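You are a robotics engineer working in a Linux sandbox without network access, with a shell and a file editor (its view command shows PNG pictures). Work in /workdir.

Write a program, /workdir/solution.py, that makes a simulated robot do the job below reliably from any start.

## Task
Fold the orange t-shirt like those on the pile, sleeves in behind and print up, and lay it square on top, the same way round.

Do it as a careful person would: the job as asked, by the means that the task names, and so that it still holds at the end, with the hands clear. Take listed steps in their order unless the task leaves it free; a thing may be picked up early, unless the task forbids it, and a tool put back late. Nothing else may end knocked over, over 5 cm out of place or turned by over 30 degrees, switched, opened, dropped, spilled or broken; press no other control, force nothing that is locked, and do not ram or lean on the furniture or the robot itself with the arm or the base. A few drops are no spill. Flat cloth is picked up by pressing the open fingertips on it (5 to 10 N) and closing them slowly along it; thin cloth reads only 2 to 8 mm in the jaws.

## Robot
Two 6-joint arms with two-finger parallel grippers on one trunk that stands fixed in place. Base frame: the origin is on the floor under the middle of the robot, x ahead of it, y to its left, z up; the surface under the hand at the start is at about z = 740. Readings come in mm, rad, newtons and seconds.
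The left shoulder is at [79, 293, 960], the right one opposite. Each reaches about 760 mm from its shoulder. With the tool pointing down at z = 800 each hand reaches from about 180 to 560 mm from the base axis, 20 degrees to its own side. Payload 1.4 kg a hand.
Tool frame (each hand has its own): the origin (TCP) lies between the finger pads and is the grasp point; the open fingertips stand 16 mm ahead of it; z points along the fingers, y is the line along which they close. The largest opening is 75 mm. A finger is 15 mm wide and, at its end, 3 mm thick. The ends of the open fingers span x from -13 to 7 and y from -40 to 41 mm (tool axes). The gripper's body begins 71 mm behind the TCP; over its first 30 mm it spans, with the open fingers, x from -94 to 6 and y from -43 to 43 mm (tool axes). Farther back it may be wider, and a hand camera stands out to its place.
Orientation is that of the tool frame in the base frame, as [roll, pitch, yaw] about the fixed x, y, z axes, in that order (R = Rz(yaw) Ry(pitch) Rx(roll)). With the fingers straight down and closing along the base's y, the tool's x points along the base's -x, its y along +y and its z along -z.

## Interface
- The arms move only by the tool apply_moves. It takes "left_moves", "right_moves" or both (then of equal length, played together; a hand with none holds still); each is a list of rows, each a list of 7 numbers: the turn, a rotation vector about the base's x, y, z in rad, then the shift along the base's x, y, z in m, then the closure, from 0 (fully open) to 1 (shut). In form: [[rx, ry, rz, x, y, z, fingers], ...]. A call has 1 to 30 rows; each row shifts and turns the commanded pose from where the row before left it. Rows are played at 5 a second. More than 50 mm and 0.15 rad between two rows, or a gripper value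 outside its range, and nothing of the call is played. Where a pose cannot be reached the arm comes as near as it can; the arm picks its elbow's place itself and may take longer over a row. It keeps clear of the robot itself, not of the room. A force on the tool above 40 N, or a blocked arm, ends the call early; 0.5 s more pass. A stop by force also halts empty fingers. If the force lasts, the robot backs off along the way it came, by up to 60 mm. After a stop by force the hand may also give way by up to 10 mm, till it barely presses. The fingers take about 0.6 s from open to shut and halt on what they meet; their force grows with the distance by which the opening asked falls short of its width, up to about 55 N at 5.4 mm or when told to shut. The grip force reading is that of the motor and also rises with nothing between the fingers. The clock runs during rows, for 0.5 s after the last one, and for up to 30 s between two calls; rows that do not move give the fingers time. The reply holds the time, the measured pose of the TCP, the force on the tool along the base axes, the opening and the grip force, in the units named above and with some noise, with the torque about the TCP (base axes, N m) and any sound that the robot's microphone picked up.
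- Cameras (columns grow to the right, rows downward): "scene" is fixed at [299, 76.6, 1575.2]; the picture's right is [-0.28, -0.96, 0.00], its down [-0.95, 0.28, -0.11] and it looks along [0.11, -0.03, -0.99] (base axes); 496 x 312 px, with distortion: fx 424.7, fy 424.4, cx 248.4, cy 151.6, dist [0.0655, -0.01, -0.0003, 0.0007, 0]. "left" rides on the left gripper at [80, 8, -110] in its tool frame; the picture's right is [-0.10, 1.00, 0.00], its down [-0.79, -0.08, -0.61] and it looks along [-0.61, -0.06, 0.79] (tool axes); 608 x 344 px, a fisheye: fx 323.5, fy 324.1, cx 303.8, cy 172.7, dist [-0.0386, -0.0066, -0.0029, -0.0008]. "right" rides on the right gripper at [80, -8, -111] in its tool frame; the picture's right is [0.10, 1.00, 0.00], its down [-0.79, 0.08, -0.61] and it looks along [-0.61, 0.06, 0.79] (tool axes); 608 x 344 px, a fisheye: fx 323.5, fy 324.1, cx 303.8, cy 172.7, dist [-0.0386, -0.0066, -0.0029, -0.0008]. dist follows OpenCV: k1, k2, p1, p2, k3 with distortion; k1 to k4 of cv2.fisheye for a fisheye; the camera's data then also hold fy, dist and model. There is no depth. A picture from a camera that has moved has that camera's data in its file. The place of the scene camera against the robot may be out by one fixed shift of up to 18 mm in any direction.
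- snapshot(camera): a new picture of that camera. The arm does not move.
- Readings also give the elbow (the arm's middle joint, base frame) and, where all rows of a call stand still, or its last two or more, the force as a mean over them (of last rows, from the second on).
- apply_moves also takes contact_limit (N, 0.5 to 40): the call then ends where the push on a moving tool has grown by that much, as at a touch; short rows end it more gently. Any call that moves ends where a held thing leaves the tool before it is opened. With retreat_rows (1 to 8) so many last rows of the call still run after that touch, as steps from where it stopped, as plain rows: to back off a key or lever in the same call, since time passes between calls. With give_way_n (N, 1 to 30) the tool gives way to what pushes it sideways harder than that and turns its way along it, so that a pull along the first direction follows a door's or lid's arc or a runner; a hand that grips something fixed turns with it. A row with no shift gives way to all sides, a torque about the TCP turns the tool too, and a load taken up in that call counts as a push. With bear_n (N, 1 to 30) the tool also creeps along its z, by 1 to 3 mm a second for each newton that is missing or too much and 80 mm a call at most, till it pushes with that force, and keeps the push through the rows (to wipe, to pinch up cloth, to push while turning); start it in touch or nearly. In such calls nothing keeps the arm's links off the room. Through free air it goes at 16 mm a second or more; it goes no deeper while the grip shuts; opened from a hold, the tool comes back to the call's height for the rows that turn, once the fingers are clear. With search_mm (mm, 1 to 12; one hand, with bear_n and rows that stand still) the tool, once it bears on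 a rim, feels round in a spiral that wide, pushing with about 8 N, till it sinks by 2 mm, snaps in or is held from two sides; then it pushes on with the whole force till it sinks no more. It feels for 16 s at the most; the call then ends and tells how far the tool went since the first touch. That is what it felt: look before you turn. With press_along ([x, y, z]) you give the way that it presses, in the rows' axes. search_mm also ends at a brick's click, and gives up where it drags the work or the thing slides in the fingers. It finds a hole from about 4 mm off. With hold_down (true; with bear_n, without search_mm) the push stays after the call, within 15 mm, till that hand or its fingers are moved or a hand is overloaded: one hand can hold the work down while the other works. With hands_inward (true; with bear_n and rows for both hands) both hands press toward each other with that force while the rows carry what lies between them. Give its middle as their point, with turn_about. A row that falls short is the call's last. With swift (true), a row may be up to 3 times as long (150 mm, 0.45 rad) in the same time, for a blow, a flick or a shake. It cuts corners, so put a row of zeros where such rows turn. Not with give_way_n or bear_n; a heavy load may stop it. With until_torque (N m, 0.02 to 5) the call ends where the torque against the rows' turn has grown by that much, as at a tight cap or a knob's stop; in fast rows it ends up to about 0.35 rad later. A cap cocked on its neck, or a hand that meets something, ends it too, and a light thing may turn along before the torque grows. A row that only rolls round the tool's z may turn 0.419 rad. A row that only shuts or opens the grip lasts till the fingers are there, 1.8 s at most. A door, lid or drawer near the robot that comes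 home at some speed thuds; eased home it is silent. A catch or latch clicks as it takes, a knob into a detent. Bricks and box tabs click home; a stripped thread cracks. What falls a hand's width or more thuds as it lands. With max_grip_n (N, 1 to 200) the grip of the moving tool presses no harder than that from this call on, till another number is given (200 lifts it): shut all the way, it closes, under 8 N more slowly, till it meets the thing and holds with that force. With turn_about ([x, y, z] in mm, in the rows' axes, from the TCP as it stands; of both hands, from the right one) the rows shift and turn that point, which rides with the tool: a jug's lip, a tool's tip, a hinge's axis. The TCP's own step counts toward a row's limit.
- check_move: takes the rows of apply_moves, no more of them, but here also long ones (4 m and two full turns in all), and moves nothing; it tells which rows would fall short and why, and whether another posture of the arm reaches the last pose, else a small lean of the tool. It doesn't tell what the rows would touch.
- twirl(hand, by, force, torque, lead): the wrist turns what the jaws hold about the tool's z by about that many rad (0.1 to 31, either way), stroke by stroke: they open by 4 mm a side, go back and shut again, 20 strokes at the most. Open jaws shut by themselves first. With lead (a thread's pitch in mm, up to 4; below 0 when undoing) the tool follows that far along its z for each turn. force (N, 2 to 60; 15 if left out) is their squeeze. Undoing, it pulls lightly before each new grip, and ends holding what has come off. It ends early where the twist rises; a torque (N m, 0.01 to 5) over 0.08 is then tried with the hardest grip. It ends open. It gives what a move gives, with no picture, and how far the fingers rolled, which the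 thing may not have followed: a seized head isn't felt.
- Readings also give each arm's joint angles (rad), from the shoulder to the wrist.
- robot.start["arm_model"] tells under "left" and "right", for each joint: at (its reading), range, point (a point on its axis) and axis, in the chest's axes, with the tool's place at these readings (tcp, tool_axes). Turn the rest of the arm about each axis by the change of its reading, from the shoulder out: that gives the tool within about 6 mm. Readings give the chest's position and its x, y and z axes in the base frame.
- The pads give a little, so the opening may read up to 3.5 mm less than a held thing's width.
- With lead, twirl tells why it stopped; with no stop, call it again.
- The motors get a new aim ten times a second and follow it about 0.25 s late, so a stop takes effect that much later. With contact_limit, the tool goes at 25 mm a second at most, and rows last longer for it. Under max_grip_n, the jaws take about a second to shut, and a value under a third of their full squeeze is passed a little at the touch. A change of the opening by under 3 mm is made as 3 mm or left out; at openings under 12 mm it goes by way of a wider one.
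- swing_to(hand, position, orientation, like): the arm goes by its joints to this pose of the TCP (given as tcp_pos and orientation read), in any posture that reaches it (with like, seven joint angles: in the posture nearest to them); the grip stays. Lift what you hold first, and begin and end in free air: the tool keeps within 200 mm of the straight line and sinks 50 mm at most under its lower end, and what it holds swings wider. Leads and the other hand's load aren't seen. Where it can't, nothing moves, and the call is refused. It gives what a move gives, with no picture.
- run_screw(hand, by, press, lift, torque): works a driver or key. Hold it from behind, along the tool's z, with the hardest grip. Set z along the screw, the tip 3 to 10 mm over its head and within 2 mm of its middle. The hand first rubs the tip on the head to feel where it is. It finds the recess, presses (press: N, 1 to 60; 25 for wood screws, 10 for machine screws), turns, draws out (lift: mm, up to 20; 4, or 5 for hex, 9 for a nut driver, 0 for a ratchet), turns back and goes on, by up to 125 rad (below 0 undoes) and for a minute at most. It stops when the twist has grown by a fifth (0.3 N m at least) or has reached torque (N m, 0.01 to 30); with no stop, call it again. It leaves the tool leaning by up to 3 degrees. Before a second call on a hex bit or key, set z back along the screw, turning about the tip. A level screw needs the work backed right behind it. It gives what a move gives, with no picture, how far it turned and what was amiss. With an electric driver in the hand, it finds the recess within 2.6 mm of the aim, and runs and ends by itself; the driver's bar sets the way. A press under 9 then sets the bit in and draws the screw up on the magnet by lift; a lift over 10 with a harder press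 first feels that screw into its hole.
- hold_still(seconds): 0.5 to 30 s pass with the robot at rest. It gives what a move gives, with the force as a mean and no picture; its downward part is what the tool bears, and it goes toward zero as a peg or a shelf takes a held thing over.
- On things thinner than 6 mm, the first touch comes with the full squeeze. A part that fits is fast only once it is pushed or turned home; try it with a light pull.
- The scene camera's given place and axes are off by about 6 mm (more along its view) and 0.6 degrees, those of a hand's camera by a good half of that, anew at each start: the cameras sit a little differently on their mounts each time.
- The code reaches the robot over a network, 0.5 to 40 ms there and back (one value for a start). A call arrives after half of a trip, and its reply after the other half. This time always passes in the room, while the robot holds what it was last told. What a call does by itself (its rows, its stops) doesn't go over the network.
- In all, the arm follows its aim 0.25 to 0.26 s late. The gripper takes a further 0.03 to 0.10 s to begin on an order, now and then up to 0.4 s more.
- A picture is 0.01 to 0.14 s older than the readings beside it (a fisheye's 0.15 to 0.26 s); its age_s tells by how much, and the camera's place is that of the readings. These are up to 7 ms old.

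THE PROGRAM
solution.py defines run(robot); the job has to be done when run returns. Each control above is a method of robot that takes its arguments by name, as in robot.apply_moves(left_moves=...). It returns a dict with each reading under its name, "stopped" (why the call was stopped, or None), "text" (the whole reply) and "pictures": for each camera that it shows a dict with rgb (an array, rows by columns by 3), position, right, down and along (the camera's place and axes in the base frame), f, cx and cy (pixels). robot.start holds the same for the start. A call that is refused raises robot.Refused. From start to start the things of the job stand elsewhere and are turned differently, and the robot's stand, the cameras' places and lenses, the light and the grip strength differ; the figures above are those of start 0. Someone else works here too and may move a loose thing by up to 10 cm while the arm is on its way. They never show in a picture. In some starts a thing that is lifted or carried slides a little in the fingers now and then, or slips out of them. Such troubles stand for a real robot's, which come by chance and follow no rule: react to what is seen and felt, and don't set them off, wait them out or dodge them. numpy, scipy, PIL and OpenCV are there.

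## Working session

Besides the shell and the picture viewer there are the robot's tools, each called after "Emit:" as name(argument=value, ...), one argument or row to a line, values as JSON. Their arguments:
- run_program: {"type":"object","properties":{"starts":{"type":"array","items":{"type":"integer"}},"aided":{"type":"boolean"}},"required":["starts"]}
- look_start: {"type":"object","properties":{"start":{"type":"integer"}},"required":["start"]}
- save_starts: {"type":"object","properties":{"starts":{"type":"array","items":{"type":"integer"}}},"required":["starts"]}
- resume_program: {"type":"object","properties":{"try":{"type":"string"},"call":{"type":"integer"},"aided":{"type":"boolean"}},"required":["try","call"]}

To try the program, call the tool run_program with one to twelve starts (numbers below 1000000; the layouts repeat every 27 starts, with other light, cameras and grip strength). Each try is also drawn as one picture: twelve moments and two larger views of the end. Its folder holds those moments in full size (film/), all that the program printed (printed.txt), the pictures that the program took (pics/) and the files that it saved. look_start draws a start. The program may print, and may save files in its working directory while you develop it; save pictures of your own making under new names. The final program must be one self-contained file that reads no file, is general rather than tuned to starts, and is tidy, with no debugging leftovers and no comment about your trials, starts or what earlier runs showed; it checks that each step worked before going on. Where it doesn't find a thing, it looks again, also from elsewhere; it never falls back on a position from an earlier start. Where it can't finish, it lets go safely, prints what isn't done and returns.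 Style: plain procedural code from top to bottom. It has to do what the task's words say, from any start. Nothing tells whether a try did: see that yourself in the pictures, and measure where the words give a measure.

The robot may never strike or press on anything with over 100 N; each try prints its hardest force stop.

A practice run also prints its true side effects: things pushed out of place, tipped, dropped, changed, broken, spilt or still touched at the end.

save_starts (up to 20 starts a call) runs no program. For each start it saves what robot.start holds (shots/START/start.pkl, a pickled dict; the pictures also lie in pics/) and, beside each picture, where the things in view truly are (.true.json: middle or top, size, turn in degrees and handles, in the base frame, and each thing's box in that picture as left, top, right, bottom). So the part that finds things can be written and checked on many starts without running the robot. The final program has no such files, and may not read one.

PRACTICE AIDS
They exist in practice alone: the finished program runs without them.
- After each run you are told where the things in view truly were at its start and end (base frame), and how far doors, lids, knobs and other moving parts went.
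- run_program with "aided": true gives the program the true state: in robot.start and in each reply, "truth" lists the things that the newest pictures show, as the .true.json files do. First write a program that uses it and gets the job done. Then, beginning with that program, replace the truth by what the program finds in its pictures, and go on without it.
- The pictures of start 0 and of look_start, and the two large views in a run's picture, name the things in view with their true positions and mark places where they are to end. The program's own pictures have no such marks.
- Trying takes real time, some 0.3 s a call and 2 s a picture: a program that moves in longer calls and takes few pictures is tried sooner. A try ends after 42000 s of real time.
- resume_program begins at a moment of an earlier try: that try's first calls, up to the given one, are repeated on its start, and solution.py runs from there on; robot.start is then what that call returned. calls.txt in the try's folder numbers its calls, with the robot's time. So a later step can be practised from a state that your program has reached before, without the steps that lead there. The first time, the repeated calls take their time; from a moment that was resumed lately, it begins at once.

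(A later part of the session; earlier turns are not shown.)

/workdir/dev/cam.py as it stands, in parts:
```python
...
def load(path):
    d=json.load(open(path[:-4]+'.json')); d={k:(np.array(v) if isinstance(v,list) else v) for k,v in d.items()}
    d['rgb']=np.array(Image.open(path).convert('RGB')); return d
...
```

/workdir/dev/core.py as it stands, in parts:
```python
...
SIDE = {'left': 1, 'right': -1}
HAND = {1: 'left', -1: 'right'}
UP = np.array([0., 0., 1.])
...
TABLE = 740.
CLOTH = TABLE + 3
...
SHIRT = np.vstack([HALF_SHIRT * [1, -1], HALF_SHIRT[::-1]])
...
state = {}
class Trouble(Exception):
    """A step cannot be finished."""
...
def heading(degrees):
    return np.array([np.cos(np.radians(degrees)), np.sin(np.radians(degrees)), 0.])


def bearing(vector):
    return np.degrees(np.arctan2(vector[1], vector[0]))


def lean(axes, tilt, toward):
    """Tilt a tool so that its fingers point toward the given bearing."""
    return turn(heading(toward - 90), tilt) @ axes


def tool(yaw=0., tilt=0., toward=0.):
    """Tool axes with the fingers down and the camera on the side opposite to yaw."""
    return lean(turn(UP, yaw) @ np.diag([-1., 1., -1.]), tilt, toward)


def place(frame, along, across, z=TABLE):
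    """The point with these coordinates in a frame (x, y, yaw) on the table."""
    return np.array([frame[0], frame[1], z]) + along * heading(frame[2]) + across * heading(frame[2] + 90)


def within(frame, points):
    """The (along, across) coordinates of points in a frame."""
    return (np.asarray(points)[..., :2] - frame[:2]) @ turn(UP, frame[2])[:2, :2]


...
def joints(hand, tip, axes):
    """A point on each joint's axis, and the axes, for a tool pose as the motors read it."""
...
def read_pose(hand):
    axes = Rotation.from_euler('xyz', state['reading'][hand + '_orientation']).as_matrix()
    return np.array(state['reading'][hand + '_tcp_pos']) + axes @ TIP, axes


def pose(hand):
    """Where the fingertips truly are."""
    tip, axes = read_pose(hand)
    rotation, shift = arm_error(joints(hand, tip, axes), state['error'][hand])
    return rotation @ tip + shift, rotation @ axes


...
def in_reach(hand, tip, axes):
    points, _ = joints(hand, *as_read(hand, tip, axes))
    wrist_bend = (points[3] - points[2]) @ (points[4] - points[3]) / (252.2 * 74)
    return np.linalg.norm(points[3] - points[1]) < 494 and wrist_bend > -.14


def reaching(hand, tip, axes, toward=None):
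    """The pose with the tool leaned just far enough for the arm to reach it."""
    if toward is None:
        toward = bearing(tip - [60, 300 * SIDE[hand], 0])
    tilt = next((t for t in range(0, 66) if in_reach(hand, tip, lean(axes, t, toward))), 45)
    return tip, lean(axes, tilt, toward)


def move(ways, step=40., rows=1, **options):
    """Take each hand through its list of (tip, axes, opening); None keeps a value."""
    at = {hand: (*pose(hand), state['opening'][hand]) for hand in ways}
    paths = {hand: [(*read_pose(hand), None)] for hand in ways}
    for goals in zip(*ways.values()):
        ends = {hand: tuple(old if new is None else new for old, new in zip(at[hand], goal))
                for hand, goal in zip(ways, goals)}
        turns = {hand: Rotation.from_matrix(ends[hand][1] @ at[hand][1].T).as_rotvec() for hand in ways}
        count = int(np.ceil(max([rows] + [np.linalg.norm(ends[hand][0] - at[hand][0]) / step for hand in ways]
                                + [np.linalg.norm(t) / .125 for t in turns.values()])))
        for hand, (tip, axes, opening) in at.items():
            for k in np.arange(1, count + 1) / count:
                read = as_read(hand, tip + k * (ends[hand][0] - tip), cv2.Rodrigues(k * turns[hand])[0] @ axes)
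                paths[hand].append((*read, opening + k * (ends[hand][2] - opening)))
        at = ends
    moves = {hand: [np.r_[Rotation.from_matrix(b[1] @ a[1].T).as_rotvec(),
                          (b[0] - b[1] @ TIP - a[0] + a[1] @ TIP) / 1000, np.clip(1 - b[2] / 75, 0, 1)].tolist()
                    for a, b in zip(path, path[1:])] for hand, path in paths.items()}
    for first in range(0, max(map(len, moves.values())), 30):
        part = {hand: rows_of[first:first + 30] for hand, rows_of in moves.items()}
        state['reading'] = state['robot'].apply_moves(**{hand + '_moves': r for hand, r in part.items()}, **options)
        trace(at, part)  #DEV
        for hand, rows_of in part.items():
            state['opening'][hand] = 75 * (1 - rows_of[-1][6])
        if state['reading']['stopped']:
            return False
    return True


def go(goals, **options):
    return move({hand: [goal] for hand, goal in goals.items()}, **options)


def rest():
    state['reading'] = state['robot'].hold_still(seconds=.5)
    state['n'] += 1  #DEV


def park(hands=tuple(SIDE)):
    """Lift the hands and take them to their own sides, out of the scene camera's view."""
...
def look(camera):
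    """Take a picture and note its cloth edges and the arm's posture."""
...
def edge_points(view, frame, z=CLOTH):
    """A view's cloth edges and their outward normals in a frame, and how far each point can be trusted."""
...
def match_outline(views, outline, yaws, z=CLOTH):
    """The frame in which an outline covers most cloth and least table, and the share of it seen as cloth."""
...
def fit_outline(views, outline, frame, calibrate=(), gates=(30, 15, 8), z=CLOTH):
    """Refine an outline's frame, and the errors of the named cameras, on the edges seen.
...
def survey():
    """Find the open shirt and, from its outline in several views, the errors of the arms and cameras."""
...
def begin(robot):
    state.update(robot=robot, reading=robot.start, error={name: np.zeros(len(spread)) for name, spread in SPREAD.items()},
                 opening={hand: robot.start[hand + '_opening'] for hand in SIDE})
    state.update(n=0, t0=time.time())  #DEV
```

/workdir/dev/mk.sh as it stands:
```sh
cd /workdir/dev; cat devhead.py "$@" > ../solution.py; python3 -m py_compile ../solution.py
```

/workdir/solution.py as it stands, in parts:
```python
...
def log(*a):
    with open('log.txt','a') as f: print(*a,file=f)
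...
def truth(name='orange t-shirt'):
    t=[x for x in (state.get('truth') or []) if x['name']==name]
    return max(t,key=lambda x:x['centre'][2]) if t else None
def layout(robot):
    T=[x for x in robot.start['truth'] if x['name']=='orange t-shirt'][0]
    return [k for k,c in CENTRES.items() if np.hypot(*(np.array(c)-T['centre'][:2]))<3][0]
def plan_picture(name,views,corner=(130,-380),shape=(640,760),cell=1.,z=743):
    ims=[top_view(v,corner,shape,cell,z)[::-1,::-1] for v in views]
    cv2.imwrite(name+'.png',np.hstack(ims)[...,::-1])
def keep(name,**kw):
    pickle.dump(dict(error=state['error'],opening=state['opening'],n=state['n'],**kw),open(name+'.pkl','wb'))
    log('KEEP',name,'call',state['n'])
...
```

View /workdir/tmp/m.png

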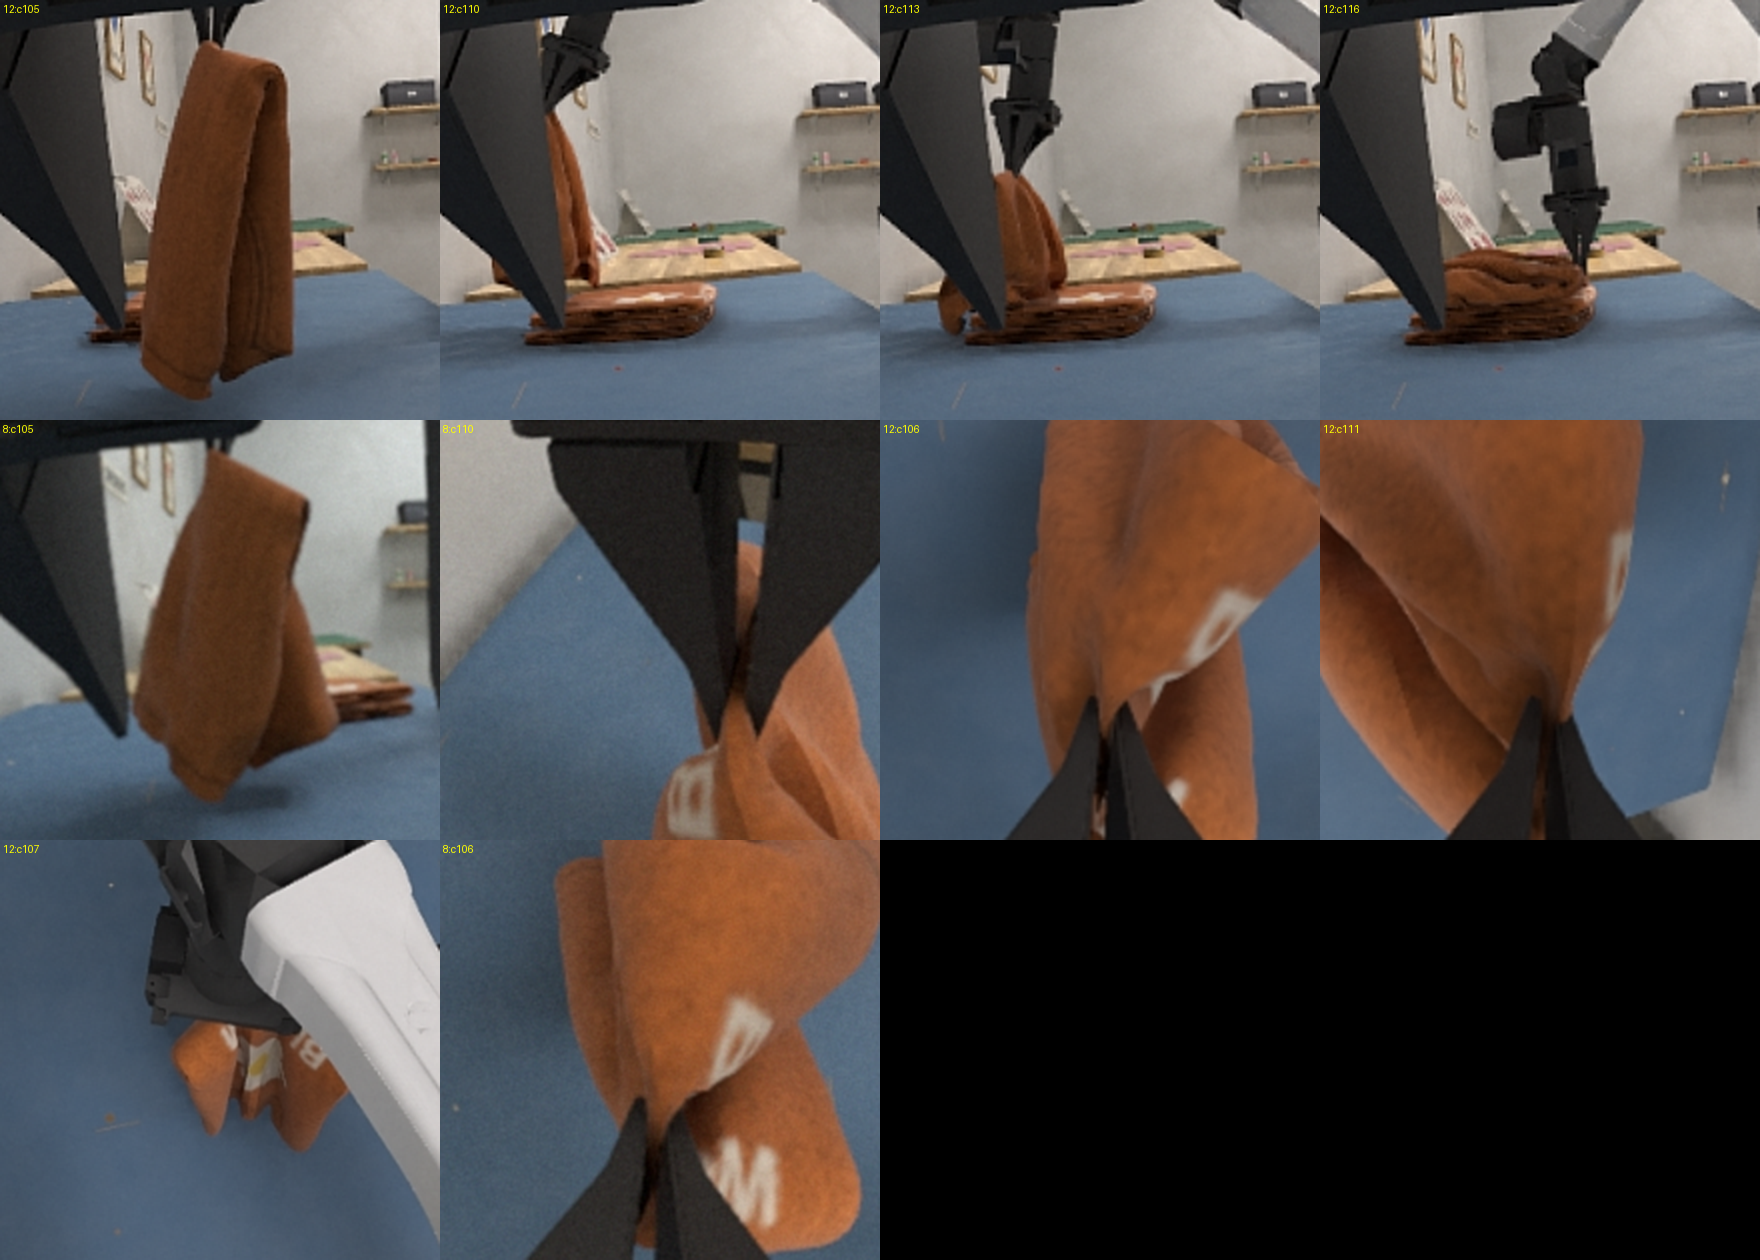

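```bash
cd /workdir/dev; cp grasp.py grasp_old.py; cat > grasp.py <<'E'


def look_at(hand, target, yaw, distance=380.):
    """Look down at a point from a hand's camera."""
    toward = bearing(target - [60, 300 * SIDE[hand], 0])
    for tilt in range(0, 55, 3):
        axes = lean(tool(free_yaw(hand, target, yaw)), tilt, toward)
        tip = target + axes @ (np.array([-83, 0, 126.]) - distance * np.array([-.45, 0, .89]))
        if in_reach(hand, tip, axes):
            break
    go({hand: (tip, axes, 75)}, step=44)
    rest()
    return look(hand)


def free_yaw(hand, tip, yaw, limit=103):
    """The nearest yaw that the wrist's last joint allows at a place."""
    arm = bearing(tip - [60, 300 * SIDE[hand], 0])
    return arm + np.clip(yaw - arm, -limit, limit)


def edge_offset(views, point, outward, z=CLOTH, window=30, gate=35):
    """How far beyond a point, along the bearing outward, the cloth's edge is seen; None where there is none."""
    points, normals, trust = map(np.concatenate, zip(*(edge_points(view, np.r_[point[:2], outward], z) for view in views)))
    near = (abs(points[:, 0]) < gate) & (abs(points[:, 1]) < window) & (normals[:, 0] > .75) & (trust > 0)
    if near.sum() < 4:
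        return None
    points, normals = points[near], normals[near]
    return np.median(points[:, 0] + points[:, 1] * np.median(normals[:, 1] / normals[:, 0]))


# ---------------------------------------------------------------- taking hold of cloth

def holds(hand):
    return state['reading'][hand + '_opening'] > .8


def scoop(grasps, inset, opening=45., z=CLOTH):
    """Take cloth by an edge or a corner, given as hand: (point, the edges' outward bearings, tool axes).

    The inner finger pins the cloth while the outer one slides in from the bare table and stands the edge up."""
    points = {hand: point for hand, (point, _, _) in grasps.items()}
    outward = {hand: heading(np.mean(edges)) for hand, (_, edges, _) in grasps.items()}
    hands = list(grasps)

    def above(height):
        return {hand: (points[hand] + outward[hand] * (opening / 2 - inset) + UP * height, grasps[hand][2], opening)
                for hand in hands}

    go({hand: (*reaching(hand, tip, axes), opening) for hand, (tip, axes, _) in above(85 + z - CLOTH).items()}, step=44)
    for attempt in range(3):
        go(above(50 + z - CLOTH))
        go(above(34 + z - CLOTH))
        for hand in hands:
            view = look(hand)
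            for edge in grasps[hand][1]:
                offset = edge_offset([view], points[hand], edge, z)
                log('   offset', hand, offset)  #DEV
                points[hand] = points[hand] + heading(edge) * (offset or 0)
        go(above(12))
        bear = dict(bear_n=6, press_along=[0, 0, -1], rows=5)
        go({hand: (None, None, None) for hand in hands}, **bear)
        for hand in hands: look(hand)  #DEV
        go({hand: (pose(hand)[0] - outward[hand] * (opening / 2 - 1), None, 0) for hand in hands}, **bear)
        for hand in hands: look(hand); log('   held', hand, round((points[hand] - pose(hand)[0]) @ outward[hand]), state['reading'][hand + '_opening'])  #DEV
        hands = [hand for hand in hands if not holds(hand)]
        if not hands:
            return points
        go({hand: (pose(hand)[0] + UP * 40, None, 20) for hand in hands})
        inset += 4
    raise Trouble('the cloth could not be picked up')
E
cat > e8.py <<'E'


def fold_sleeve(frame,s,u=324,H=55,F=94.,top=14):
    hand=HAND[s]; e=205+(u-247)*52/94; p=place(frame,u,s*e); out=heading(frame[2]+90*s)
    R0=tool(frame[2],5,frame[2]-90*s); R=reaching(hand,p+UP*35,R0,frame[2])[1]
    scoop({hand:(p,[frame[2]+90*s],R)},22)
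    tip=pose(hand)[0]; z0=tip[2]; a,b=within(frame,tip); r=s*b-F
    way=[]; R0=tool(frame[2])
    go({hand:(tip+UP*26,None,0)})
    for t in np.arange(1,11)/10:
        q=place(frame,a,s*(F+r*np.cos(np.pi*t)),z0+top+(H-top)*abs(np.sin(np.pi*t))**.7)
        way.append((*reaching(hand,q,R0,frame[2]),0))
    move({hand:way[:-2]},step=46); move({hand:way[-2:]},step=46)
    move({hand:[(*reaching(hand,q-out*16,R0,frame[2]),30),(*reaching(hand,q-out*50,R0,frame[2]),30)]},rows=2)
    go({hand:(*reaching(hand,q-out*50+UP*70,R0),30)})
    park([hand]); v=look('scene'); plan_picture('step%d'%(1 if s<0 else 2),[v]); log(truth())
    return v

def side_at(views,frame,u,s,guess=95,z=CLOTH+4):
    o=edge_offset(views,place(frame,u,s*guess),frame[2]+90*s,z,25,45)
    return np.nan if o is None else s*(guess+o)

def both_views(frame,u):
    hand='left' if place(frame,u,0)[1]>-40 else 'right'
    v=look_at(hand,place(frame,u,0),frame[2]-90*SIDE[hand]); park([hand])
    return [v,look('scene')]

def box(length,width): return np.array([(-1,-1),(1,-1),(1,1),(-1,1)])*[length/2,width/2]

def measure(views,frame,length,width,z):
    frame=match_outline(views,box(length,width),frame[2]+np.arange(-32,33,4),z)[0] if False else frame
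    for gates in ((60,35),(25,)):
        frame,share=fit_outline(views,box(length,width),frame,gates=gates,z=z)
        o=[edge_offset(views,place(frame,*(np.array([length,width])/2*heading(b)[:2])),frame[2]+b,z,70,35) for b in (0,90,180,270)]
        o=[-(o[k-2] or 0) if o[k] is None else o[k] for k in range(4)]
        frame=np.r_[place(frame,(o[0]-o[2])/2,(o[1]-o[3])/2)[:2],frame[2]]; length+=o[0]+o[2]; width+=o[1]+o[3]
    log('MEASURE',frame,round(length),round(width),round(share,2))
    return frame,length,width

def corner_tool(hand,point,heading_,s,inward=6,tilt=24):
    yaw=free_yaw(hand,point,heading_+s*45)
    return lean(tool(yaw,inward,yaw-90*s),tilt,yaw+180)

def fold_half(frame,views,H=130,land=392,inset=30):
    prof={s:np.array([side_at(views,frame,u,s) for u in (30,100,170,240,310,390)]) for s in (1,-1)}
    log('profile',prof[1],prof[-1],'width',prof[1]-prof[-1])
    us=np.array([30,100,170,240,310,390]); m=(prof[1]+prof[-1])/2; ok=np.isfinite(m); k1,k0=np.polyfit(us[ok],m[ok],1)
    grasps={}
    for s,hand in HAND.items():
        v=prof[s][0] if np.isfinite(prof[s][0]) else s*92
        p=place(frame,0,v); p=p-heading(frame[2])*(edge_offset(views,p-heading(frame[2]+90*s)*25,frame[2]+180,gate=45) or 0)
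        grasps[hand]=(p,[frame[2]+180*s,frame[2]+90*s],corner_tool(hand,p,frame[2],s))
    frame=np.r_[place(frame,0,k0)[:2],frame[2]+np.degrees(k1)]
    pts=scoop(grasps,inset,z=CLOTH+3)
    tips={h:pose(h)[0] for h in SIDE}; loc={h:within(frame,tips[h]) for h in SIDE}; hem=np.mean([within(frame,pts[h])[0] for h in SIDE])
    go({h:(tips[h]+UP*26,None,0) for h in SIDE})
    pull=max(0,(min(t[0] for t in tips.values())-235)/np.cos(np.radians(frame[2])))
    ways={h:[] for h in SIDE}; ends={}; half=(loc['left'][1]-loc['right'][1])/2; depth=np.mean([l[0] for l in loc.values()])-hem
    land=hem+425-depth
    for s,h in HAND.items():
        a,b=loc[h]; z0=tips[h][2]; R=grasps[h][2]
        end=place(frame,land-pull,s*half); R1=tool(free_yaw(h,end,frame[2]+s*80),22,frame[2]-90*s); w=Rotation.from_matrix(R1@R.T).as_rotvec()
        ways[h].append((place(frame,a-pull,b,z0+14),R,0))
        for t in np.arange(1,13)/12:
            k=(1-np.cos(np.pi*t))/2
            q=place(frame,a-pull+k*(land-a),b+min(1,2*k)*(s*half-b),z0+14+14*t+(H-20)*abs(np.sin(np.pi*t))**.8)
            ways[h].append((*reaching(h,q,cv2.Rodrigues(k*w)[0]@R),0))
        ends[h]=q,R1
    move({h:w[:-2] for h,w in ways.items()},step=40); move({h:w[-2:] for h,w in ways.items()},step=30); look('right'); look('left')
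    f=heading(frame[2])
    move({h:[(*reaching(h,q+f*16,R),30),(*reaching(h,q+f*45,R),30)] for h,(q,R) in ends.items()},rows=2)
    go({h:(*reaching(h,q+f*35+UP*70,R),30) for h,(q,R) in ends.items()})
    park()
    return np.r_[place(frame,hem+335-pull,0)[:2],frame[2]]

def packet_views(frame,name,z=752):
    views=both_views(frame,0)
    plan_picture(name,views,corner=frame[:2]-200,shape=(400,400),z=z); log(truth())
    return measure(views,frame,225,195,z)

def trail(path,pivot,yaw):
    """Yaw of a towed thing along a path."""
    L=np.linalg.norm((path[0]-pivot)[:2]); d=bearing(path[0]-pivot); out=[yaw]
    for a,b in zip(path,path[1:]):
        for k in np.arange(1,6)/5:
            p=a+k*(b-a); n=bearing(p-pivot); yaw+=(n-d+180)%360-180; d=n; pivot=p-L*heading(d)
        out.append(yaw)
    return np.array(out),pivot

def watch():
    go({'left':(np.array([470,330,900.]),tool(-100,42,-100),75)},step=44)

def stage(frame,length,width,goal,L=200):
    h='right'; p=place(frame,-length/2,-width/2); R=reaching(h,p+UP*35,tool(frame[2]-45,11,frame[2]+45),frame[2]-45+180 if False else None)[1]
    scoop({h:(p,[frame[2]-180,frame[2]-90],R)},42,55.,z=752)
    tip=pose(h)[0]; z0=tip[2]; loc=within(frame,tip); d=bearing(loc)
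    go({h:(tip+UP*26,None,0)})
    end=place(goal,*loc); d0,d1=heading(frame[2]+d),heading(goal[2]+d); P0,P1=tip*[1,1,0]-L*d0,end*[1,1,0]-L*d1; D=np.linalg.norm(P1-P0)
    t=np.linspace(0,1,15)[:,None]
    P=(2*t**3-3*t**2+1)*P0+(t**3-2*t**2+t)*D*d0+(3*t**2-2*t**3)*P1+(t**3-t**2)*D*d1
    T=(6*t**2-6*t)*(P0-P1)+(3*t**2-4*t+1)*D*d0+(3*t**2-2*t)*D*d1
    path=P+L*T/np.linalg.norm(T,axis=1,keepdims=True); path[:,0]=np.maximum(path[:,0],222); path[:,2]=z0+12
    yaws,_=trail(path,P0,frame[2]); log('stage',goal,'predicted yaw',yaws[-1],path[:,:2].round().tolist())
    way=[(*reaching(h,q,lean(tool(free_yaw(h,q,y-45)),np.clip((270-q[0])/3,0,15),180)),0) for q,y in zip(path[1:],yaws[1:])]
    move({h:way[:7]},step=40); look('scene'); move({h:way[7:-1]},step=40); move({h:way[-1:]},rows=2)
    q=pose(h)[0]; go({h:(q+UP*2,None,26)},rows=2); go({h:(q+UP*70,None,26)}); park([h])

def flip(frame,length,width,pile,H=105,d=22,zr=22,pw=.7):
    h='right'; p=place(frame,0,width/2); R=reaching(h,p+UP*35,tool(frame[2],11,frame[2]-90),frame[2] if p[0]>300 else None)[1]
    if p[0]<250: R=lean(R,12,180)
    pts=scoop({h:(p,[frame[2]+90],R)},38,52.,z=752)
    tip=pose(h)[0]; z0=tip[2]; a,b=within(frame,tip); go({h:(tip+UP*26,None,0)})
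    end=place(pile,a,-width/2+d,782+zr); way=[]
    for t in np.arange(1,15)/14:
        k=(1-np.cos(np.pi*t))/2; q=tip+k*(end-tip); base=z0+14+t*(end[2]-z0-14)
        q[2]=base+(TABLE+H-(z0+14+end[2])/2)*abs(np.sin(np.pi*t))**pw
        way.append((*reaching(h,q,lean(tool(frame[2]+k*(pile[2]-frame[2])),np.clip((270-q[0])/3,0,15),180)),0))
    watch()
    for part in (way[:6],way[6:8],way[8:11],way[11:]):
        move({h:part},step=35); look(h); look('left')
    out=heading(pile[2]-90)
    move({h:[(end+out*16,None,30),(end+out*50,None,30)]},rows=2); go({h:(end+out*55+UP*70,None,30)})

def roll_round(frame,length,width,pile,H=110,lift=40,zr=20):
    h='right'; p=place(frame,-length/2,0); R=reaching(h,p+UP*35,tool(frame[2]+90,11,frame[2]),frame[2]+90)[1]
    scoop({h:(p,[frame[2]+180],R)},36,52.,z=752)
    tip=pose(h)[0]; z0=tip[2]; go({h:(tip+UP*26,None,0)}); L=170
    gate=place(pile,229+40,260); best=None
    for y in range(-150,200,10):
        T=np.array([275.,y,z0+12]); path=np.linspace(tip+UP*12,T,7); yaws,_=trail(path,tip+L*heading(frame[2]),frame[2])
        c=abs(yaws[-1]-bearing(gate-T))
        if best is None or c<best[0]: best=c,path,yaws
    _,path,yaws=best; th=yaws[-1]; T=path[-1]
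    move({h:[(*reaching(h,q,tool(free_yaw(h,q,y+90))),0) for q,y in zip(path[1:],yaws[1:])]},step=40); look(h); look('scene')
    way=[]
    for t in np.arange(1,15)/14:
        k=(1-np.cos(np.pi*t*.85))/(1-np.cos(np.pi*.85)); q=T+heading(th)*440*k; q[2]=z0+12+25*t+(H-28)*abs(np.sin(np.pi*t**1.3))**.7
        way.append((*reaching(h,q,tool(free_yaw(h,q,th+90))),0))
    watch()
    for part in (way[:7],way[7:11],way[11:]):
        move({h:part},step=35); look('left')
    look('scene'); q0=q
    from scipy.interpolate import CubicSpline
    K=np.array([q0,place(pile,229+115,110),place(pile,229+85,-35),place(pile,170,-42),place(pile,22,0)]); sk=np.r_[0,np.cumsum(np.linalg.norm(np.diff(K[:,:2],axis=0),axis=1))]
    path=CubicSpline(sk,K,bc_type='natural')(np.linspace(0,sk[-1],25)); uv=within(pile,path)
    gap=np.hypot(np.maximum(uv[:,0]-229,0),np.maximum(abs(uv[:,1])-95,0))
    path[:,2]=np.where(gap>0,np.interp(gap,[80,170],[782+lift,z0+25]),np.interp(uv[:,0],[40,200],[782+zr,782+lift]))
    yaws,_=trail(path,q0-L*heading(th),th); log('round',th,'predicted',yaws[-1]+180,pile[2],path.round().tolist())
    way=[(*reaching(h,q,tool(free_yaw(h,q,y+90,112))),0) for q,y in zip(path[1:],yaws[1:])]
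    for part in (way[:8],way[8:14],way[14:19],way[19:]):
        move({h:part},step=35); look('left'); look(h)
    q=path[-1]; f=heading(pile[2])
    move({h:[(q-f*10,None,30),(q-f*20+UP*70,None,30)]},rows=2)

def final(pile):
    look('left'); v=look_at('right',place(pile,115,0,790),pile[2]); T=truth(); log(T); plan_picture('final',[v],corner=place(pile,115,0)[:2]-200,shape=(400,400),z=797)
    if T: log('RESULT corners',within(pile,np.array(T['corners'])).round().tolist(),'neck',within(pile,np.array(T['neck'])).round(),'top',T['top_z'])

def run(robot):
    begin(robot); st=layout(robot); frame=survey(); park()
    look_at('right',np.array([430,-430,780.]),0); P=truth('folded orange t-shirt'); park(['right'])
    pile=np.r_[place(np.r_[P['centre'][:2],P['yaw']+90],-114.5,0)[:2],P['yaw']+90]
    log('FOLD right'); v=fold_sleeve(frame,-1,H=45,top=12)
    new,share=fit_outline([v],SHIRT,frame,gates=(25,12,8)); log('refit',frame,new,share); frame=new
    log('FOLD left'); fold_sleeve(frame,1,H=60,top=18)
    views=both_views(frame,220); plan_picture('strip',views); keep('sides',frame=frame,pile=pile)
    log('FOLD half'); frame=fold_half(frame,views)
    frame,length,width=packet_views(frame,'packet'); keep('half',frame=frame,pile=pile,length=length,width=width)
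    V={0:dict(H=105),12:dict(H=80),7:dict(H=130),11:dict(H=105),4:dict(H=90),3:dict(H=150),10:dict(H=115,pw=.5)}
    if st in V:
        goal=np.r_[place(pile,114,95+30+width/2)[:2],pile[2]]
        log('FOLD stage'); stage(frame,length,width,goal)
        frame,length,width=packet_views(goal,'staged'); keep('staged',frame=frame,pile=pile,length=length,width=width)
        log('FOLD flip',V[st]); flip(frame,length,width,pile,**V[st])
    else:
        kw={1:dict(H=110,lift=40),6:dict(H=90,lift=25),8:dict(H=140,lift=40),9:dict(H=110,lift=60),13:dict(H=125,lift=30)}[st]
        log('FOLD round',kw); roll_round(frame,length,width,pile,**kw)
    final(pile)
E
sh mk.sh core.py grasp.py e8.py
cat > fake.py <<'E'
# dry run with a kinematic stand-in robot: catches code errors, prints poses
import sys,pickle,importlib.util,os,numpy as np
os.makedirs('/workdir/tmp/dry',exist_ok=True); os.chdir('/workdir/tmp/dry')
sp=importlib.util.spec_from_file_location('S','/workdir/solution.py'); S=importlib.util.module_from_spec(sp); sp.loader.exec_module(S)
from scipy.spatial.transform import Rotation as Rot
class Fake:
    def __init__(s,st):
        s.start=pickle.load(open(f'/workdir/shots/{st}/start.pkl','rb')); s.r={k:v for k,v in s.start.items() if k!='pictures'}; s.r['text']=''; s.r['stopped']=None; s.rows=0
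    def apply_moves(s,**kw):
        for h in ('left','right'):
            for row in kw.get(h+'_moves',[]):
                assert np.linalg.norm(row[:3])<=.15 and np.linalg.norm(row[3:6])<=.05,row
                s.r[h+'_tcp_pos']=np.array(s.r[h+'_tcp_pos'])+1000*np.array(row[3:6])
                s.r[h+'_orientation']=(Rot.from_rotvec(row[:3])*Rot.from_euler('xyz',s.r[h+'_orientation'])).as_euler('xyz')
                s.r[h+'_opening']=max(3,round(75*(1-row[6])))
                tip,ax=S.read_pose(h) if S.state['reading'] is s.r else (None,None)
                if tip is not None:
                    P,A=S.joints(h,tip,ax); q6=np.degrees(np.arccos(-ax[:,0]@A[4])); span=np.linalg.norm(P[3]-P[1])
                    if q6>116 or span>503 or tip[0]<200: S.log('   ?? limit',h,tip.round(),'q6',round(q6),'span',round(span))
            if 'bear_n' in kw and h+'_moves' in kw: s.r[h+'_tcp_pos'][2]+=745-S.read_pose(h)[0][2]
        s.r['clock']+=.2*max(len(v) for k,v in kw.items() if k.endswith('moves'))+.5
        return s.r
    def hold_still(s,**kw): return s.r
    def snapshot(s,camera):
        p=dict(s.start['pictures'][camera]); p['rgb']=np.zeros_like(p['rgb']); return {'pictures':{camera:p}}
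E
cat > dry8.py <<'E'
from fake import *
for st in map(int,sys.argv[1:]):
    R=Fake(st); S.begin(R); d=pickle.load(open(f'/workdir/runs/009_start{st}/survey.pkl','rb')); frame,pile=d['frame'],d['pile']; S.log('=====',st)
    S.park(); S.fold_sleeve(frame,-1); S.fold_sleeve(frame,1); views=S.both_views(frame,220)
    o=S.side_at; S.side_at=lambda v,f,u,s:s*92.
    S.log('FOLD half'); f=S.fold_half(frame,views); S.side_at=o
    f,l,w=S.packet_views(f,'p'); goal=np.r_[S.place(pile,114,95+30+w/2)[:2],pile[2]]
    S.log('FOLD stage'); S.stage(f,l,w,goal); S.log('FOLD flip'); S.flip(goal,l,w,pile); S.park(); S.log('FOLD round'); S.roll_round(f,l,w,pile); S.final(pile)
E
ls ../shots; rm -f ../tmp/dry/log.txt; python3 dry8.py 0 4 8 12 13 11 6; grep -E "=====|FOLD|\?\?|stage|round " ../tmp/dry/log.txt | grep -v "^ c" | cut -c1-330 | awk '/\?\?/{n++; if(n>3) next} !/\?\?/{n=0} {print}'
```

```text
0
1
10
11
12
13
2
3
4
5
6
7
8
9
===== 0
   ?? limit left [629. -67. 759.] q6 32 span 520
   ?? limit left [630. -84. 759.] q6 35 span 550
   ?? limit left [630. -84. 773.] q6 34 span 535
FOLD half
FOLD stage
stage [ 451.5 -215.5    0. ] predicted yaw 0.2892932911049684 [[476.0, -76.0], [490.0, -111.0], [504.0, -140.0], [516.0, -165.0], [525.0, -187.0], [530.0, -207.0], [531.0, -226.0], [529.0, -244.0], [521.0, -261.0], [509.0, -277.0], [492.0, -289.0], [468.0, -298.0], [439.0, -302.0], [404.0, -297.0], [368.0, -284.0]]
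FOLD flip
   ?? limit left [470. 330. 900.] q6 123 span 481
   ?? limit left [470. 330. 900.] q6 124 span 466
   ?? limit left [470. 330. 900.] q6 125 span 451
FOLD round
   ?? limit left [470. 330. 900.] q6 123 span 481
round -34.08783666324129 predicted 10.769671320822113 0.0 [[639.0, -57.0, 770.0], [645.0, -84.0, 770.0], [651.0, -112.0, 770.0], [657.0, -140.0, 770.0], [662.0, -168.0, 770.0], [667.0, -197.0, 770.0], [672.0, -227.0, 778.0], [676.0, -258.0, 788.0], [679.0, -290.0, 796.0], [681.0, -323.0, 801.0], [683.0, -358.0, 801.0], [682.0, -
===== 4
FOLD half
FOLD stage
stage [ 423.  -103.5  -24. ] predicted yaw -23.44904459114619 [[456.0, -6.0], [475.0, -48.0], [494.0, -81.0], [509.0, -108.0], [520.0, -130.0], [525.0, -150.0], [526.0, -169.0], [522.0, -186.0], [511.0, -202.0], [495.0, -214.0], [470.0, -222.0], [437.0, -221.0], [396.0, -206.0], [353.0, -175.0], [319.0, -132.0]]
FOLD flip
   ?? limit left [470. 330. 900.] q6 123 span 481
   ?? limit right [ 198. -329.  804.] q6 13 span 239
   ?? limit right [ 194. -337.  804.] q6 11 span 237
FOLD round
   ?? limit right [455.  62. 745.] q6 41 span 504
   ?? limit right [460.  62. 745.] q6 41 span 508
   ?? limit right [465.  62. 745.] q6 41 span 511
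round -25.254007221271536 predicted -12.454562844082403 -24.0 [[673.0, 2.0, 770.0], [667.0, -27.0, 770.0], [660.0, -55.0, 770.0], [653.0, -85.0, 770.0], [646.0, -114.0, 770.0], [638.0, -144.0, 770.0], [630.0, -174.0, 770.0], [621.0, -205.0, 777.0], [610.0, -237.0, 789.0], [599.0, -269.0, 797.0], [586.0, -303.0, 801.0], [572.0, -
===== 8
FOLD half
FOLD stage
stage [ 273.8 -229.5   21. ] predicted yaw 20.850861705147196 [[450.0, -23.0], [425.0, -33.0], [400.0, -45.0], [375.0, -58.0], [351.0, -72.0], [328.0, -89.0], [306.0, -107.0], [286.0, -127.0], [267.0, -149.0], [251.0, -173.0], [238.0, -200.0], [227.0, -228.0], [222.0, -258.0], [222.0, -290.0], [222.0, -323.0]]
FOLD flip
   ?? limit left [470. 330. 900.] q6 123 span 481
   ?? limit left [470. 330. 900.] q6 124 span 466
   ?? limit left [470. 330. 900.] q6 125 span 451
FOLD round
   ?? limit right [462.  45. 745.] q6 36 span 504
   ?? limit right [467.  44. 745.] q6 36 span 506
   ?? limit right [467.  44. 771.] q6 36 span 509
round 33.10807704452418 predicted 30.98686638000794 21.0 [[644.0, 90.0, 770.0], [623.0, 61.0, 770.0], [604.0, 31.0, 770.0], [585.0, 1.0, 770.0], [568.0, -30.0, 770.0], [553.0, -61.0, 770.0], [540.0, -92.0, 770.0], [531.0, -124.0, 770.0], [524.0, -157.0, 770.0], [522.0, -191.0, 781.0], [524.0, -226.0, 795.0], [531.0, -262.0, 802.
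===== 12
   ?? limit right [601.  69. 759.] q6 41 span 515
   ?? limit right [602.  77. 759.] q6 44 span 539
   ?? limit right [606.  93. 759.] q6 45 span 553
FOLD half
FOLD stage
stage [ 523.8 -153.7   -6. ] predicted yaw -5.578623418192805 [[462.0, -20.0], [491.0, -79.0], [535.0, -123.0], [574.0, -150.0], [602.0, -168.0], [621.0, -183.0], [632.0, -197.0], [637.0, -212.0], [636.0, -228.0], [627.0, -244.0], [610.0, -258.0], [582.0, -269.0], [539.0, -269.0], [485.0, -251.0], [434.0, -213.0]]
FOLD flip
   ?? limit left [470. 330. 900.] q6 123 span 481
   ?? limit left [470. 330. 900.] q6 124 span 466
   ?? limit left [470. 330. 900.] q6 125 span 451
FOLD round
   ?? limit right [477.  47. 745.] q6 34 span 503
   ?? limit right [482.  46. 745.] q6 35 span 506
   ?? limit right [482.  46. 771.] q6 35 span 509
round -29.364881209328942 predicted 6.620863216903388 -6.0 [[658.0, -26.0, 770.0], [672.0, -52.0, 770.0], [684.0, -78.0, 770.0], [697.0, -105.0, 770.0], [708.0, -132.0, 770.0], [718.0, -160.0, 775.0], [727.0, -189.0, 784.0], [734.0, -219.0, 793.0], [738.0, -251.0, 798.0], [741.0, -283.0, 801.0], [740.0, -318.0, 800.0], [736.0, -
===== 13
   ?? limit left [ 528. -125.  784.] q6 52 span 511
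   ?? limit left [ 530. -131.  780.] q6 54 span 528
   ?? limit left [ 531. -137.  777.] q6 56 span 546
FOLD half
   ?? limit left [200. -56. 836.] q6 84 span 355
   ?? limit left [193. -98. 828.] q6 89 span 376
   ?? limit left [193. -98. 793.] q6 89 span 369
FOLD stage
stage [ 350.5 -288.7    8. ] predicted yaw 8.00061342200425 [[469.0, -190.0], [454.0, -201.0], [438.0, -212.0], [423.0, -224.0], [408.0, -235.0], [393.0, -247.0], [378.0, -259.0], [364.0, -271.0], [350.0, -284.0], [337.0, -296.0], [324.0, -310.0], [311.0, -324.0], [299.0, -338.0], [288.0, -353.0], [277.0, -368.0]]
FOLD flip
   ?? limit left [470. 330. 900.] q6 123 span 481
   ?? limit left [470. 330. 900.] q6 124 span 466
   ?? limit left [470. 330. 900.] q6 125 span 451
FOLD round
   ?? limit left [470. 330. 900.] q6 123 span 481
round -48.78960772201762 predicted 17.406341548082708 8.0 [[565.0, -141.0, 770.0], [568.0, -167.0, 770.0], [571.0, -193.0, 770.0], [574.0, -220.0, 770.0], [578.0, -247.0, 770.0], [581.0, -275.0, 776.0], [585.0, -303.0, 787.0], [589.0, -333.0, 796.0], [593.0, -364.0, 801.0], [598.0, -396.0, 802.0], [601.0, -428.0, 802.0], [602.0,
===== 11
   ?? limit right [542. 134. 784.] q6 45 span 512
   ?? limit right [543. 140. 780.] q6 49 span 532
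   ?? limit right [545. 147. 777.] q6 51 span 552
FOLD half
FOLD stage
stage [ 514.3 -141.   -14. ] predicted yaw -13.07625887881904 [[456.0, 60.0], [490.0, -8.0], [540.0, -56.0], [584.0, -84.0], [614.0, -105.0], [634.0, -125.0], [647.0, -147.0], [655.0, -170.0], [656.0, -194.0], [650.0, -218.0], [632.0, -241.0], [599.0, -259.0], [545.0, -263.0], [475.0, -238.0], [417.0, -187.0]]
FOLD flip
   ?? limit left [470. 330. 900.] q6 123 span 481
   ?? limit left [470. 330. 900.] q6 124 span 466
   ?? limit left [470. 330. 900.] q6 125 span 451
FOLD round
   ?? limit right [464. 128. 745.] q6 30 span 503
   ?? limit right [469. 127. 745.] q6 30 span 506
   ?? limit right [474. 126. 745.] q6 30 span 509
round -15.401560938961445 predicted -2.527858310373773 -14.0 [[699.0, 73.0, 770.0], [704.0, 41.0, 770.0], [709.0, 9.0, 770.0], [713.0, -24.0, 770.0], [717.0, -56.0, 770.0], [720.0, -90.0, 770.0], [722.0, -123.0, 770.0], [723.0, -158.0, 770.0], [722.0, -193.0, 775.0], [720.0, -229.0, 787.0], [716.0, -266.0, 797.0], [710.0, -305.0
   ?? limit right [700.  65. 779.] q6 41 span 541
   ?? limit right [702.  57. 776.] q6 39 span 523
   ?? limit right [703.  49. 773.] q6 38 span 507
===== 6
FOLD half
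FOLD stage
stage [ 276.7 -273.6   32. ] predicted yaw 31.54220408913654 [[483.0, -27.0], [451.0, -39.0], [420.0, -52.0], [390.0, -66.0], [361.0, -82.0], [333.0, -100.0], [308.0, -121.0], [284.0, -143.0], [263.0, -168.0], [246.0, -197.0], [233.0, -228.0], [225.0, -263.0], [224.0, -299.0], [230.0, -337.0], [242.0, -376.0]]
FOLD flip
   ?? limit left [470. 330. 900.] q6 123 span 481
   ?? limit left [470. 330. 900.] q6 124 span 466
   ?? limit left [470. 330. 900.] q6 125 span 451
FOLD round
   ?? limit right [480.  42. 745.] q6 53 span 506
   ?? limit right [480.  42. 771.] q6 53 span 508
   ?? limit left [470. 330. 900.] q6 123 span 481
round 35.89087602139055 predicted 40.94348318168804 32.0 [[631.0, 108.0, 770.0], [611.0, 76.0, 770.0], [591.0, 44.0, 770.0], [572.0, 12.0, 770.0], [554.0, -20.0, 770.0], [539.0, -53.0, 770.0], [528.0, -85.0, 770.0], [519.0, -118.0, 770.0], [515.0, -151.0, 770.0], [516.0, -184.0, 779.0], [522.0, -218.0, 793.0], [533.0, -252.0, 80/workdir/solution.py:12: RuntimeWarning: invalid value encountered in arccos
  out+=f" |{h[0]} {np.round(p).astype(int)} e={np.round(p-q).astype(int)} re={np.degrees(Rotation.from_matrix(R@Q.T).magnitude()):.0f} tilt={np.degrees(np.arccos(-R[2,2])):.0f} op={r[h+'_opening']}"
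```

```bash
cd /workdir/dev; python3 - <<'E'
import re
s=open('core.py').read()
a=s.index('def reaching'); b=s.index('def move(')
s=s[:a]+'''def reaching(hand, tip, axes, toward=None):
    """The pose with the tool leaned just far enough to be in reach: first toward a bearing, then along the arm."""
    outward = bearing(tip - [60, 300 * SIDE[hand], 0])
    for tilt in range(80):
        first = 0 if toward is None else min(tilt, 32)
        leaned = lean(lean(axes, first, toward or 0), tilt - first, outward)
        if in_reach(hand, tip, leaned):
            return tip, leaned
    return tip, lean(axes, 60, outward)


'''+s[b:]
open('core.py','w').write(s)
s=open('e8.py').read()
s=s.replace("""def watch():
    go({'left':(np.array([470,330,900.]),tool(-100,42,-100),75)},step=44)""","""def watch(pile):
    p=np.array([400,380,900.]); b=bearing(place(pile,130,100)-p)
    go({'left':(p,tool(b,42,b),75)},step=44)""").replace("    watch()","    watch(pile)")
a=s.index("    h='right'; p=place(frame,-length/2,-width/2)"); b=s.index("    tip=pose(h)[0]; z0=tip[2]; loc=")
s=s[:a]+"""    h='right'; way=within(goal,place(goal,0,0)-place(frame,0,0)+place(goal,0,0))
    p=place(frame,np.clip(way[0]/max(-way[1],1)*(width/2-20),-length/2+30,30),-width/2); R=reaching(h,p+UP*35,tool(frame[2],11,frame[2]+90),frame[2])[1]
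    scoop({h:(p,[frame[2]-90],R)},38,52.,z=752)
"""+s[b:]
s=s.replace("free_yaw(h,q,y-45)","free_yaw(h,q,y)").replace("def stage(frame,length,width,goal,L=200)","def stage(frame,length,width,goal,L=175)")
a=s.index("    gate=place(pile"); b=s.index("    move({h:[(*reaching(h,q,tool(free_yaw(h,q,y+90))),0)")
s=s[:a]+"""    T=np.array([265.,min(tip[1]+140,170),z0+12]); path=np.linspace(tip+UP*12,T,7); yaws,_=trail(path,tip+L*heading(frame[2]),frame[2]); th=yaws[-1]
"""+s[b:]
s=s.replace("tool(frame[2]+90,11,frame[2]),frame[2]+90)[1]","tool(frame[2]+90,11,frame[2]),frame[2]+75)[1]")
s=s.replace("place(pile,229+115,110),place(pile,229+85,-35),place(pile,170,-42)","place(pile,229+115,90),place(pile,229+80,-55),place(pile,170,-60)")
open('e8.py','w').write(s)
s=open('devhead.py').read().replace("np.arccos(-R[2,2])","np.arccos(min(1,-R[2,2]))"); open('devhead.py','w').write(s)
E
sh mk.sh core.py grasp.py e8.py; rm -f ../tmp/dry/log.txt; python3 dry8.py 0 4 8 12 13 11 6 1 9; grep -E "=====|FOLD|\?\?|stage|round " ../tmp/dry/log.txt | grep -v "^ c" | cut -c1-130 | awk '/\?\?/{n++; if(n>2) next} !/\?\?/{n=0} {print}' | grep -v FOLD; grep -E "fold_sleeve" ../tmp/dry/log.txt | sed -n '4p;9p;34p;39p;44p;49p;54p;59p'
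```

```text
===== 0
stage [ 451.5 -215.5    0. ] predicted yaw 0.08970772518094705 [[522.0, -65.0], [520.0, -82.0], [517.0, -100.0], [514.0, -117.0], 
   ?? limit left [400. 380. 900.] q6 118 span 414
   ?? limit left [400. 380. 900.] q6 118 span 414
   ?? limit left [400. 380. 900.] q6 118 span 414
round -24.308303049952908 predicted 6.188580090606422 0.0 [[666.0, -49.0, 770.0], [668.0, -77.0, 770.0], [671.0, -107.0, 770.0], [
===== 4
   ?? limit right [523.  -6. 745.] q6 30 span 505
   ?? limit right [523.  -1. 745.] q6 31 span 508
stage [ 423.  -103.5  -24. ] predicted yaw -23.842365371368004 [[523.0, -1.0], [519.0, -15.0], [515.0, -28.0], [509.0, -42.0], [50
   ?? limit left [393. 384. 902.] q6 118 span 417
   ?? limit left [400. 380. 900.] q6 125 span 427
   ?? limit right [460.  62. 745.] q6 41 span 506
   ?? limit right [465.  62. 745.] q6 41 span 509
round -21.164976650197417 predicted -16.865373960040927 -24.0 [[675.0, 11.0, 770.0], [669.0, -19.0, 770.0], [662.0, -49.0, 770.0],
===== 8
stage [ 273.8 -229.5   21. ] predicted yaw 21.591937385131786 [[453.0, -15.0], [430.0, -29.0], [407.0, -45.0], [385.0, -61.0], [36
   ?? limit left [393. 384. 902.] q6 122 span 424
   ?? limit left [400. 380. 900.] q6 130 span 434
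   ?? limit right [457.  46. 745.] q6 35 span 503
   ?? limit right [462.  45. 745.] q6 35 span 506
round -26.031697504283187 predicted 22.800931492561602 21.0 [[660.0, -23.0, 770.0], [638.0, -48.0, 770.0], [616.0, -72.0, 770.0], 
===== 12
   ?? limit right [537. -38. 745.] q6 36 span 504
   ?? limit right [538. -33. 745.] q6 37 span 507
stage [ 523.8 -153.7   -6. ] predicted yaw -6.023927469936224 [[539.0, -28.0], [537.0, -41.0], [535.0, -54.0], [533.0, -68.0], [53
   ?? limit right [477.  47. 745.] q6 34 span 504
   ?? limit right [482.  46. 745.] q6 34 span 507
round -25.456848329464478 predicted 2.140517226032955 -6.0 [[662.0, -19.0, 770.0], [675.0, -47.0, 770.0], [686.0, -75.0, 770.0], [
===== 13
   ?? limit left [200. -56. 836.] q6 84 span 355
   ?? limit left [193. -98. 828.] q6 89 span 376
stage [ 350.5 -288.7    8. ] predicted yaw 8.031082026137454 [[468.0, -182.0], [455.0, -195.0], [442.0, -208.0], [428.0, -221.0], 
   ?? limit left [393. 384. 902.] q6 118 span 417
   ?? limit left [400. 380. 900.] q6 125 span 427
   ?? limit left [393. 384. 902.] q6 118 span 417
   ?? limit left [400. 380. 900.] q6 125 span 427
round -22.5569228201214 predicted 12.37112904632886 8.0 [[671.0, -151.0, 770.0], [658.0, -176.0, 770.0], [646.0, -202.0, 770.0], [
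===== 11
   ?? limit right [543.  27. 799.] q6 40 span 503
   ?? limit right [545.  37. 745.] q6 41 span 504
stage [ 514.3 -141.   -14. ] predicted yaw -13.999305370427358 [[547.0, 52.0], [543.0, 34.0], [539.0, 16.0], [535.0, -2.0], [532.0
   ?? limit right [545.  43. 764.] q6 42 span 504
   ?? limit right [474. 126. 745.] q6 30 span 504
   ?? limit right [474. 126. 771.] q6 30 span 506
round -11.254675653517559 predicted -6.8870422868471906 -14.0 [[697.0, 84.0, 770.0], [702.0, 51.0, 770.0], [707.0, 17.0, 770.0], [
===== 6
stage [ 276.7 -273.6   32. ] predicted yaw 31.589225151201852 [[483.0, -19.0], [455.0, -34.0], [427.0, -51.0], [401.0, -68.0], [37
   ?? limit left [393. 384. 902.] q6 120 span 421
   ?? limit left [400. 380. 900.] q6 128 span 431
   ?? limit right [480.  42. 745.] q6 53 span 506
   ?? limit right [480.  42. 771.] q6 53 span 508
round -21.29416639196318 predicted 32.63622971371893 32.0 [[675.0, 10.0, 770.0], [650.0, -17.0, 770.0], [625.0, -43.0, 770.0], [60
===== 1
stage [ 424.4 -167.2    7. ] predicted yaw 7.0386367215841315 [[470.0, -74.0], [466.0, -91.0], [462.0, -108.0], [458.0, -123.0], [
   ?? limit left [400. 380. 900.] q6 119 span 416
   ?? limit left [400. 380. 900.] q6 119 span 416
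   ?? limit left [400. 380. 900.] q6 119 span 416
round -25.516750158984514 predicted 13.32783113682953 7.0 [[662.0, -63.0, 770.0], [662.0, -89.0, 770.0], [662.0, -115.0, 770.0], [
===== 9
stage [ 367.5 -202.4   17. ] predicted yaw 16.959721679144902 [[495.0, -54.0], [480.0, -69.0], [464.0, -84.0], [449.0, -99.0], [43
   ?? limit left [400. 380. 900.] q6 123 span 422
   ?? limit left [400. 380. 900.] q6 123 span 419
   ?? limit left [400. 380. 900.] q6 123 span 422
round -20.924309983348625 predicted 20.702329255190108 17.0 [[676.0, -12.0, 770.0], [665.0, -39.0, 770.0], [655.0, -66.0, 770.0], 
 c14 fold_sleeve t=15/0 |r [616  93 759] e=[0 0 0] re=0 tilt=51 op=30
 c30 fold_sleeve t=32/1 |l [630 -84 759] e=[0 0 0] re=0 tilt=54 op=30
 c14 fold_sleeve t=15/0 |r [609 110 759] e=[0 0 0] re=0 tilt=54 op=30
 c30 fold_sleeve t=32/1 |l [573 -64 759] e=[0 0 0] re=0 tilt=38 op=30
 c14 fold_sleeve t=15/0 |r [502 -20 759] e=[0 0 0] re=0 tilt=13 op=30
 c30 fold_sleeve t=31/1 |l [ 545 -192  759] e=[0 0 0] re=0 tilt=57 op=30
 c14 fold_sleeve t=15/0 |r [554 202 759] e=[0 0 0] re=0 tilt=60 op=30
 c30 fold_sleeve t=33/1 |l [524  28 759] e=[0 0 0] re=0 tilt=16 op=30
```

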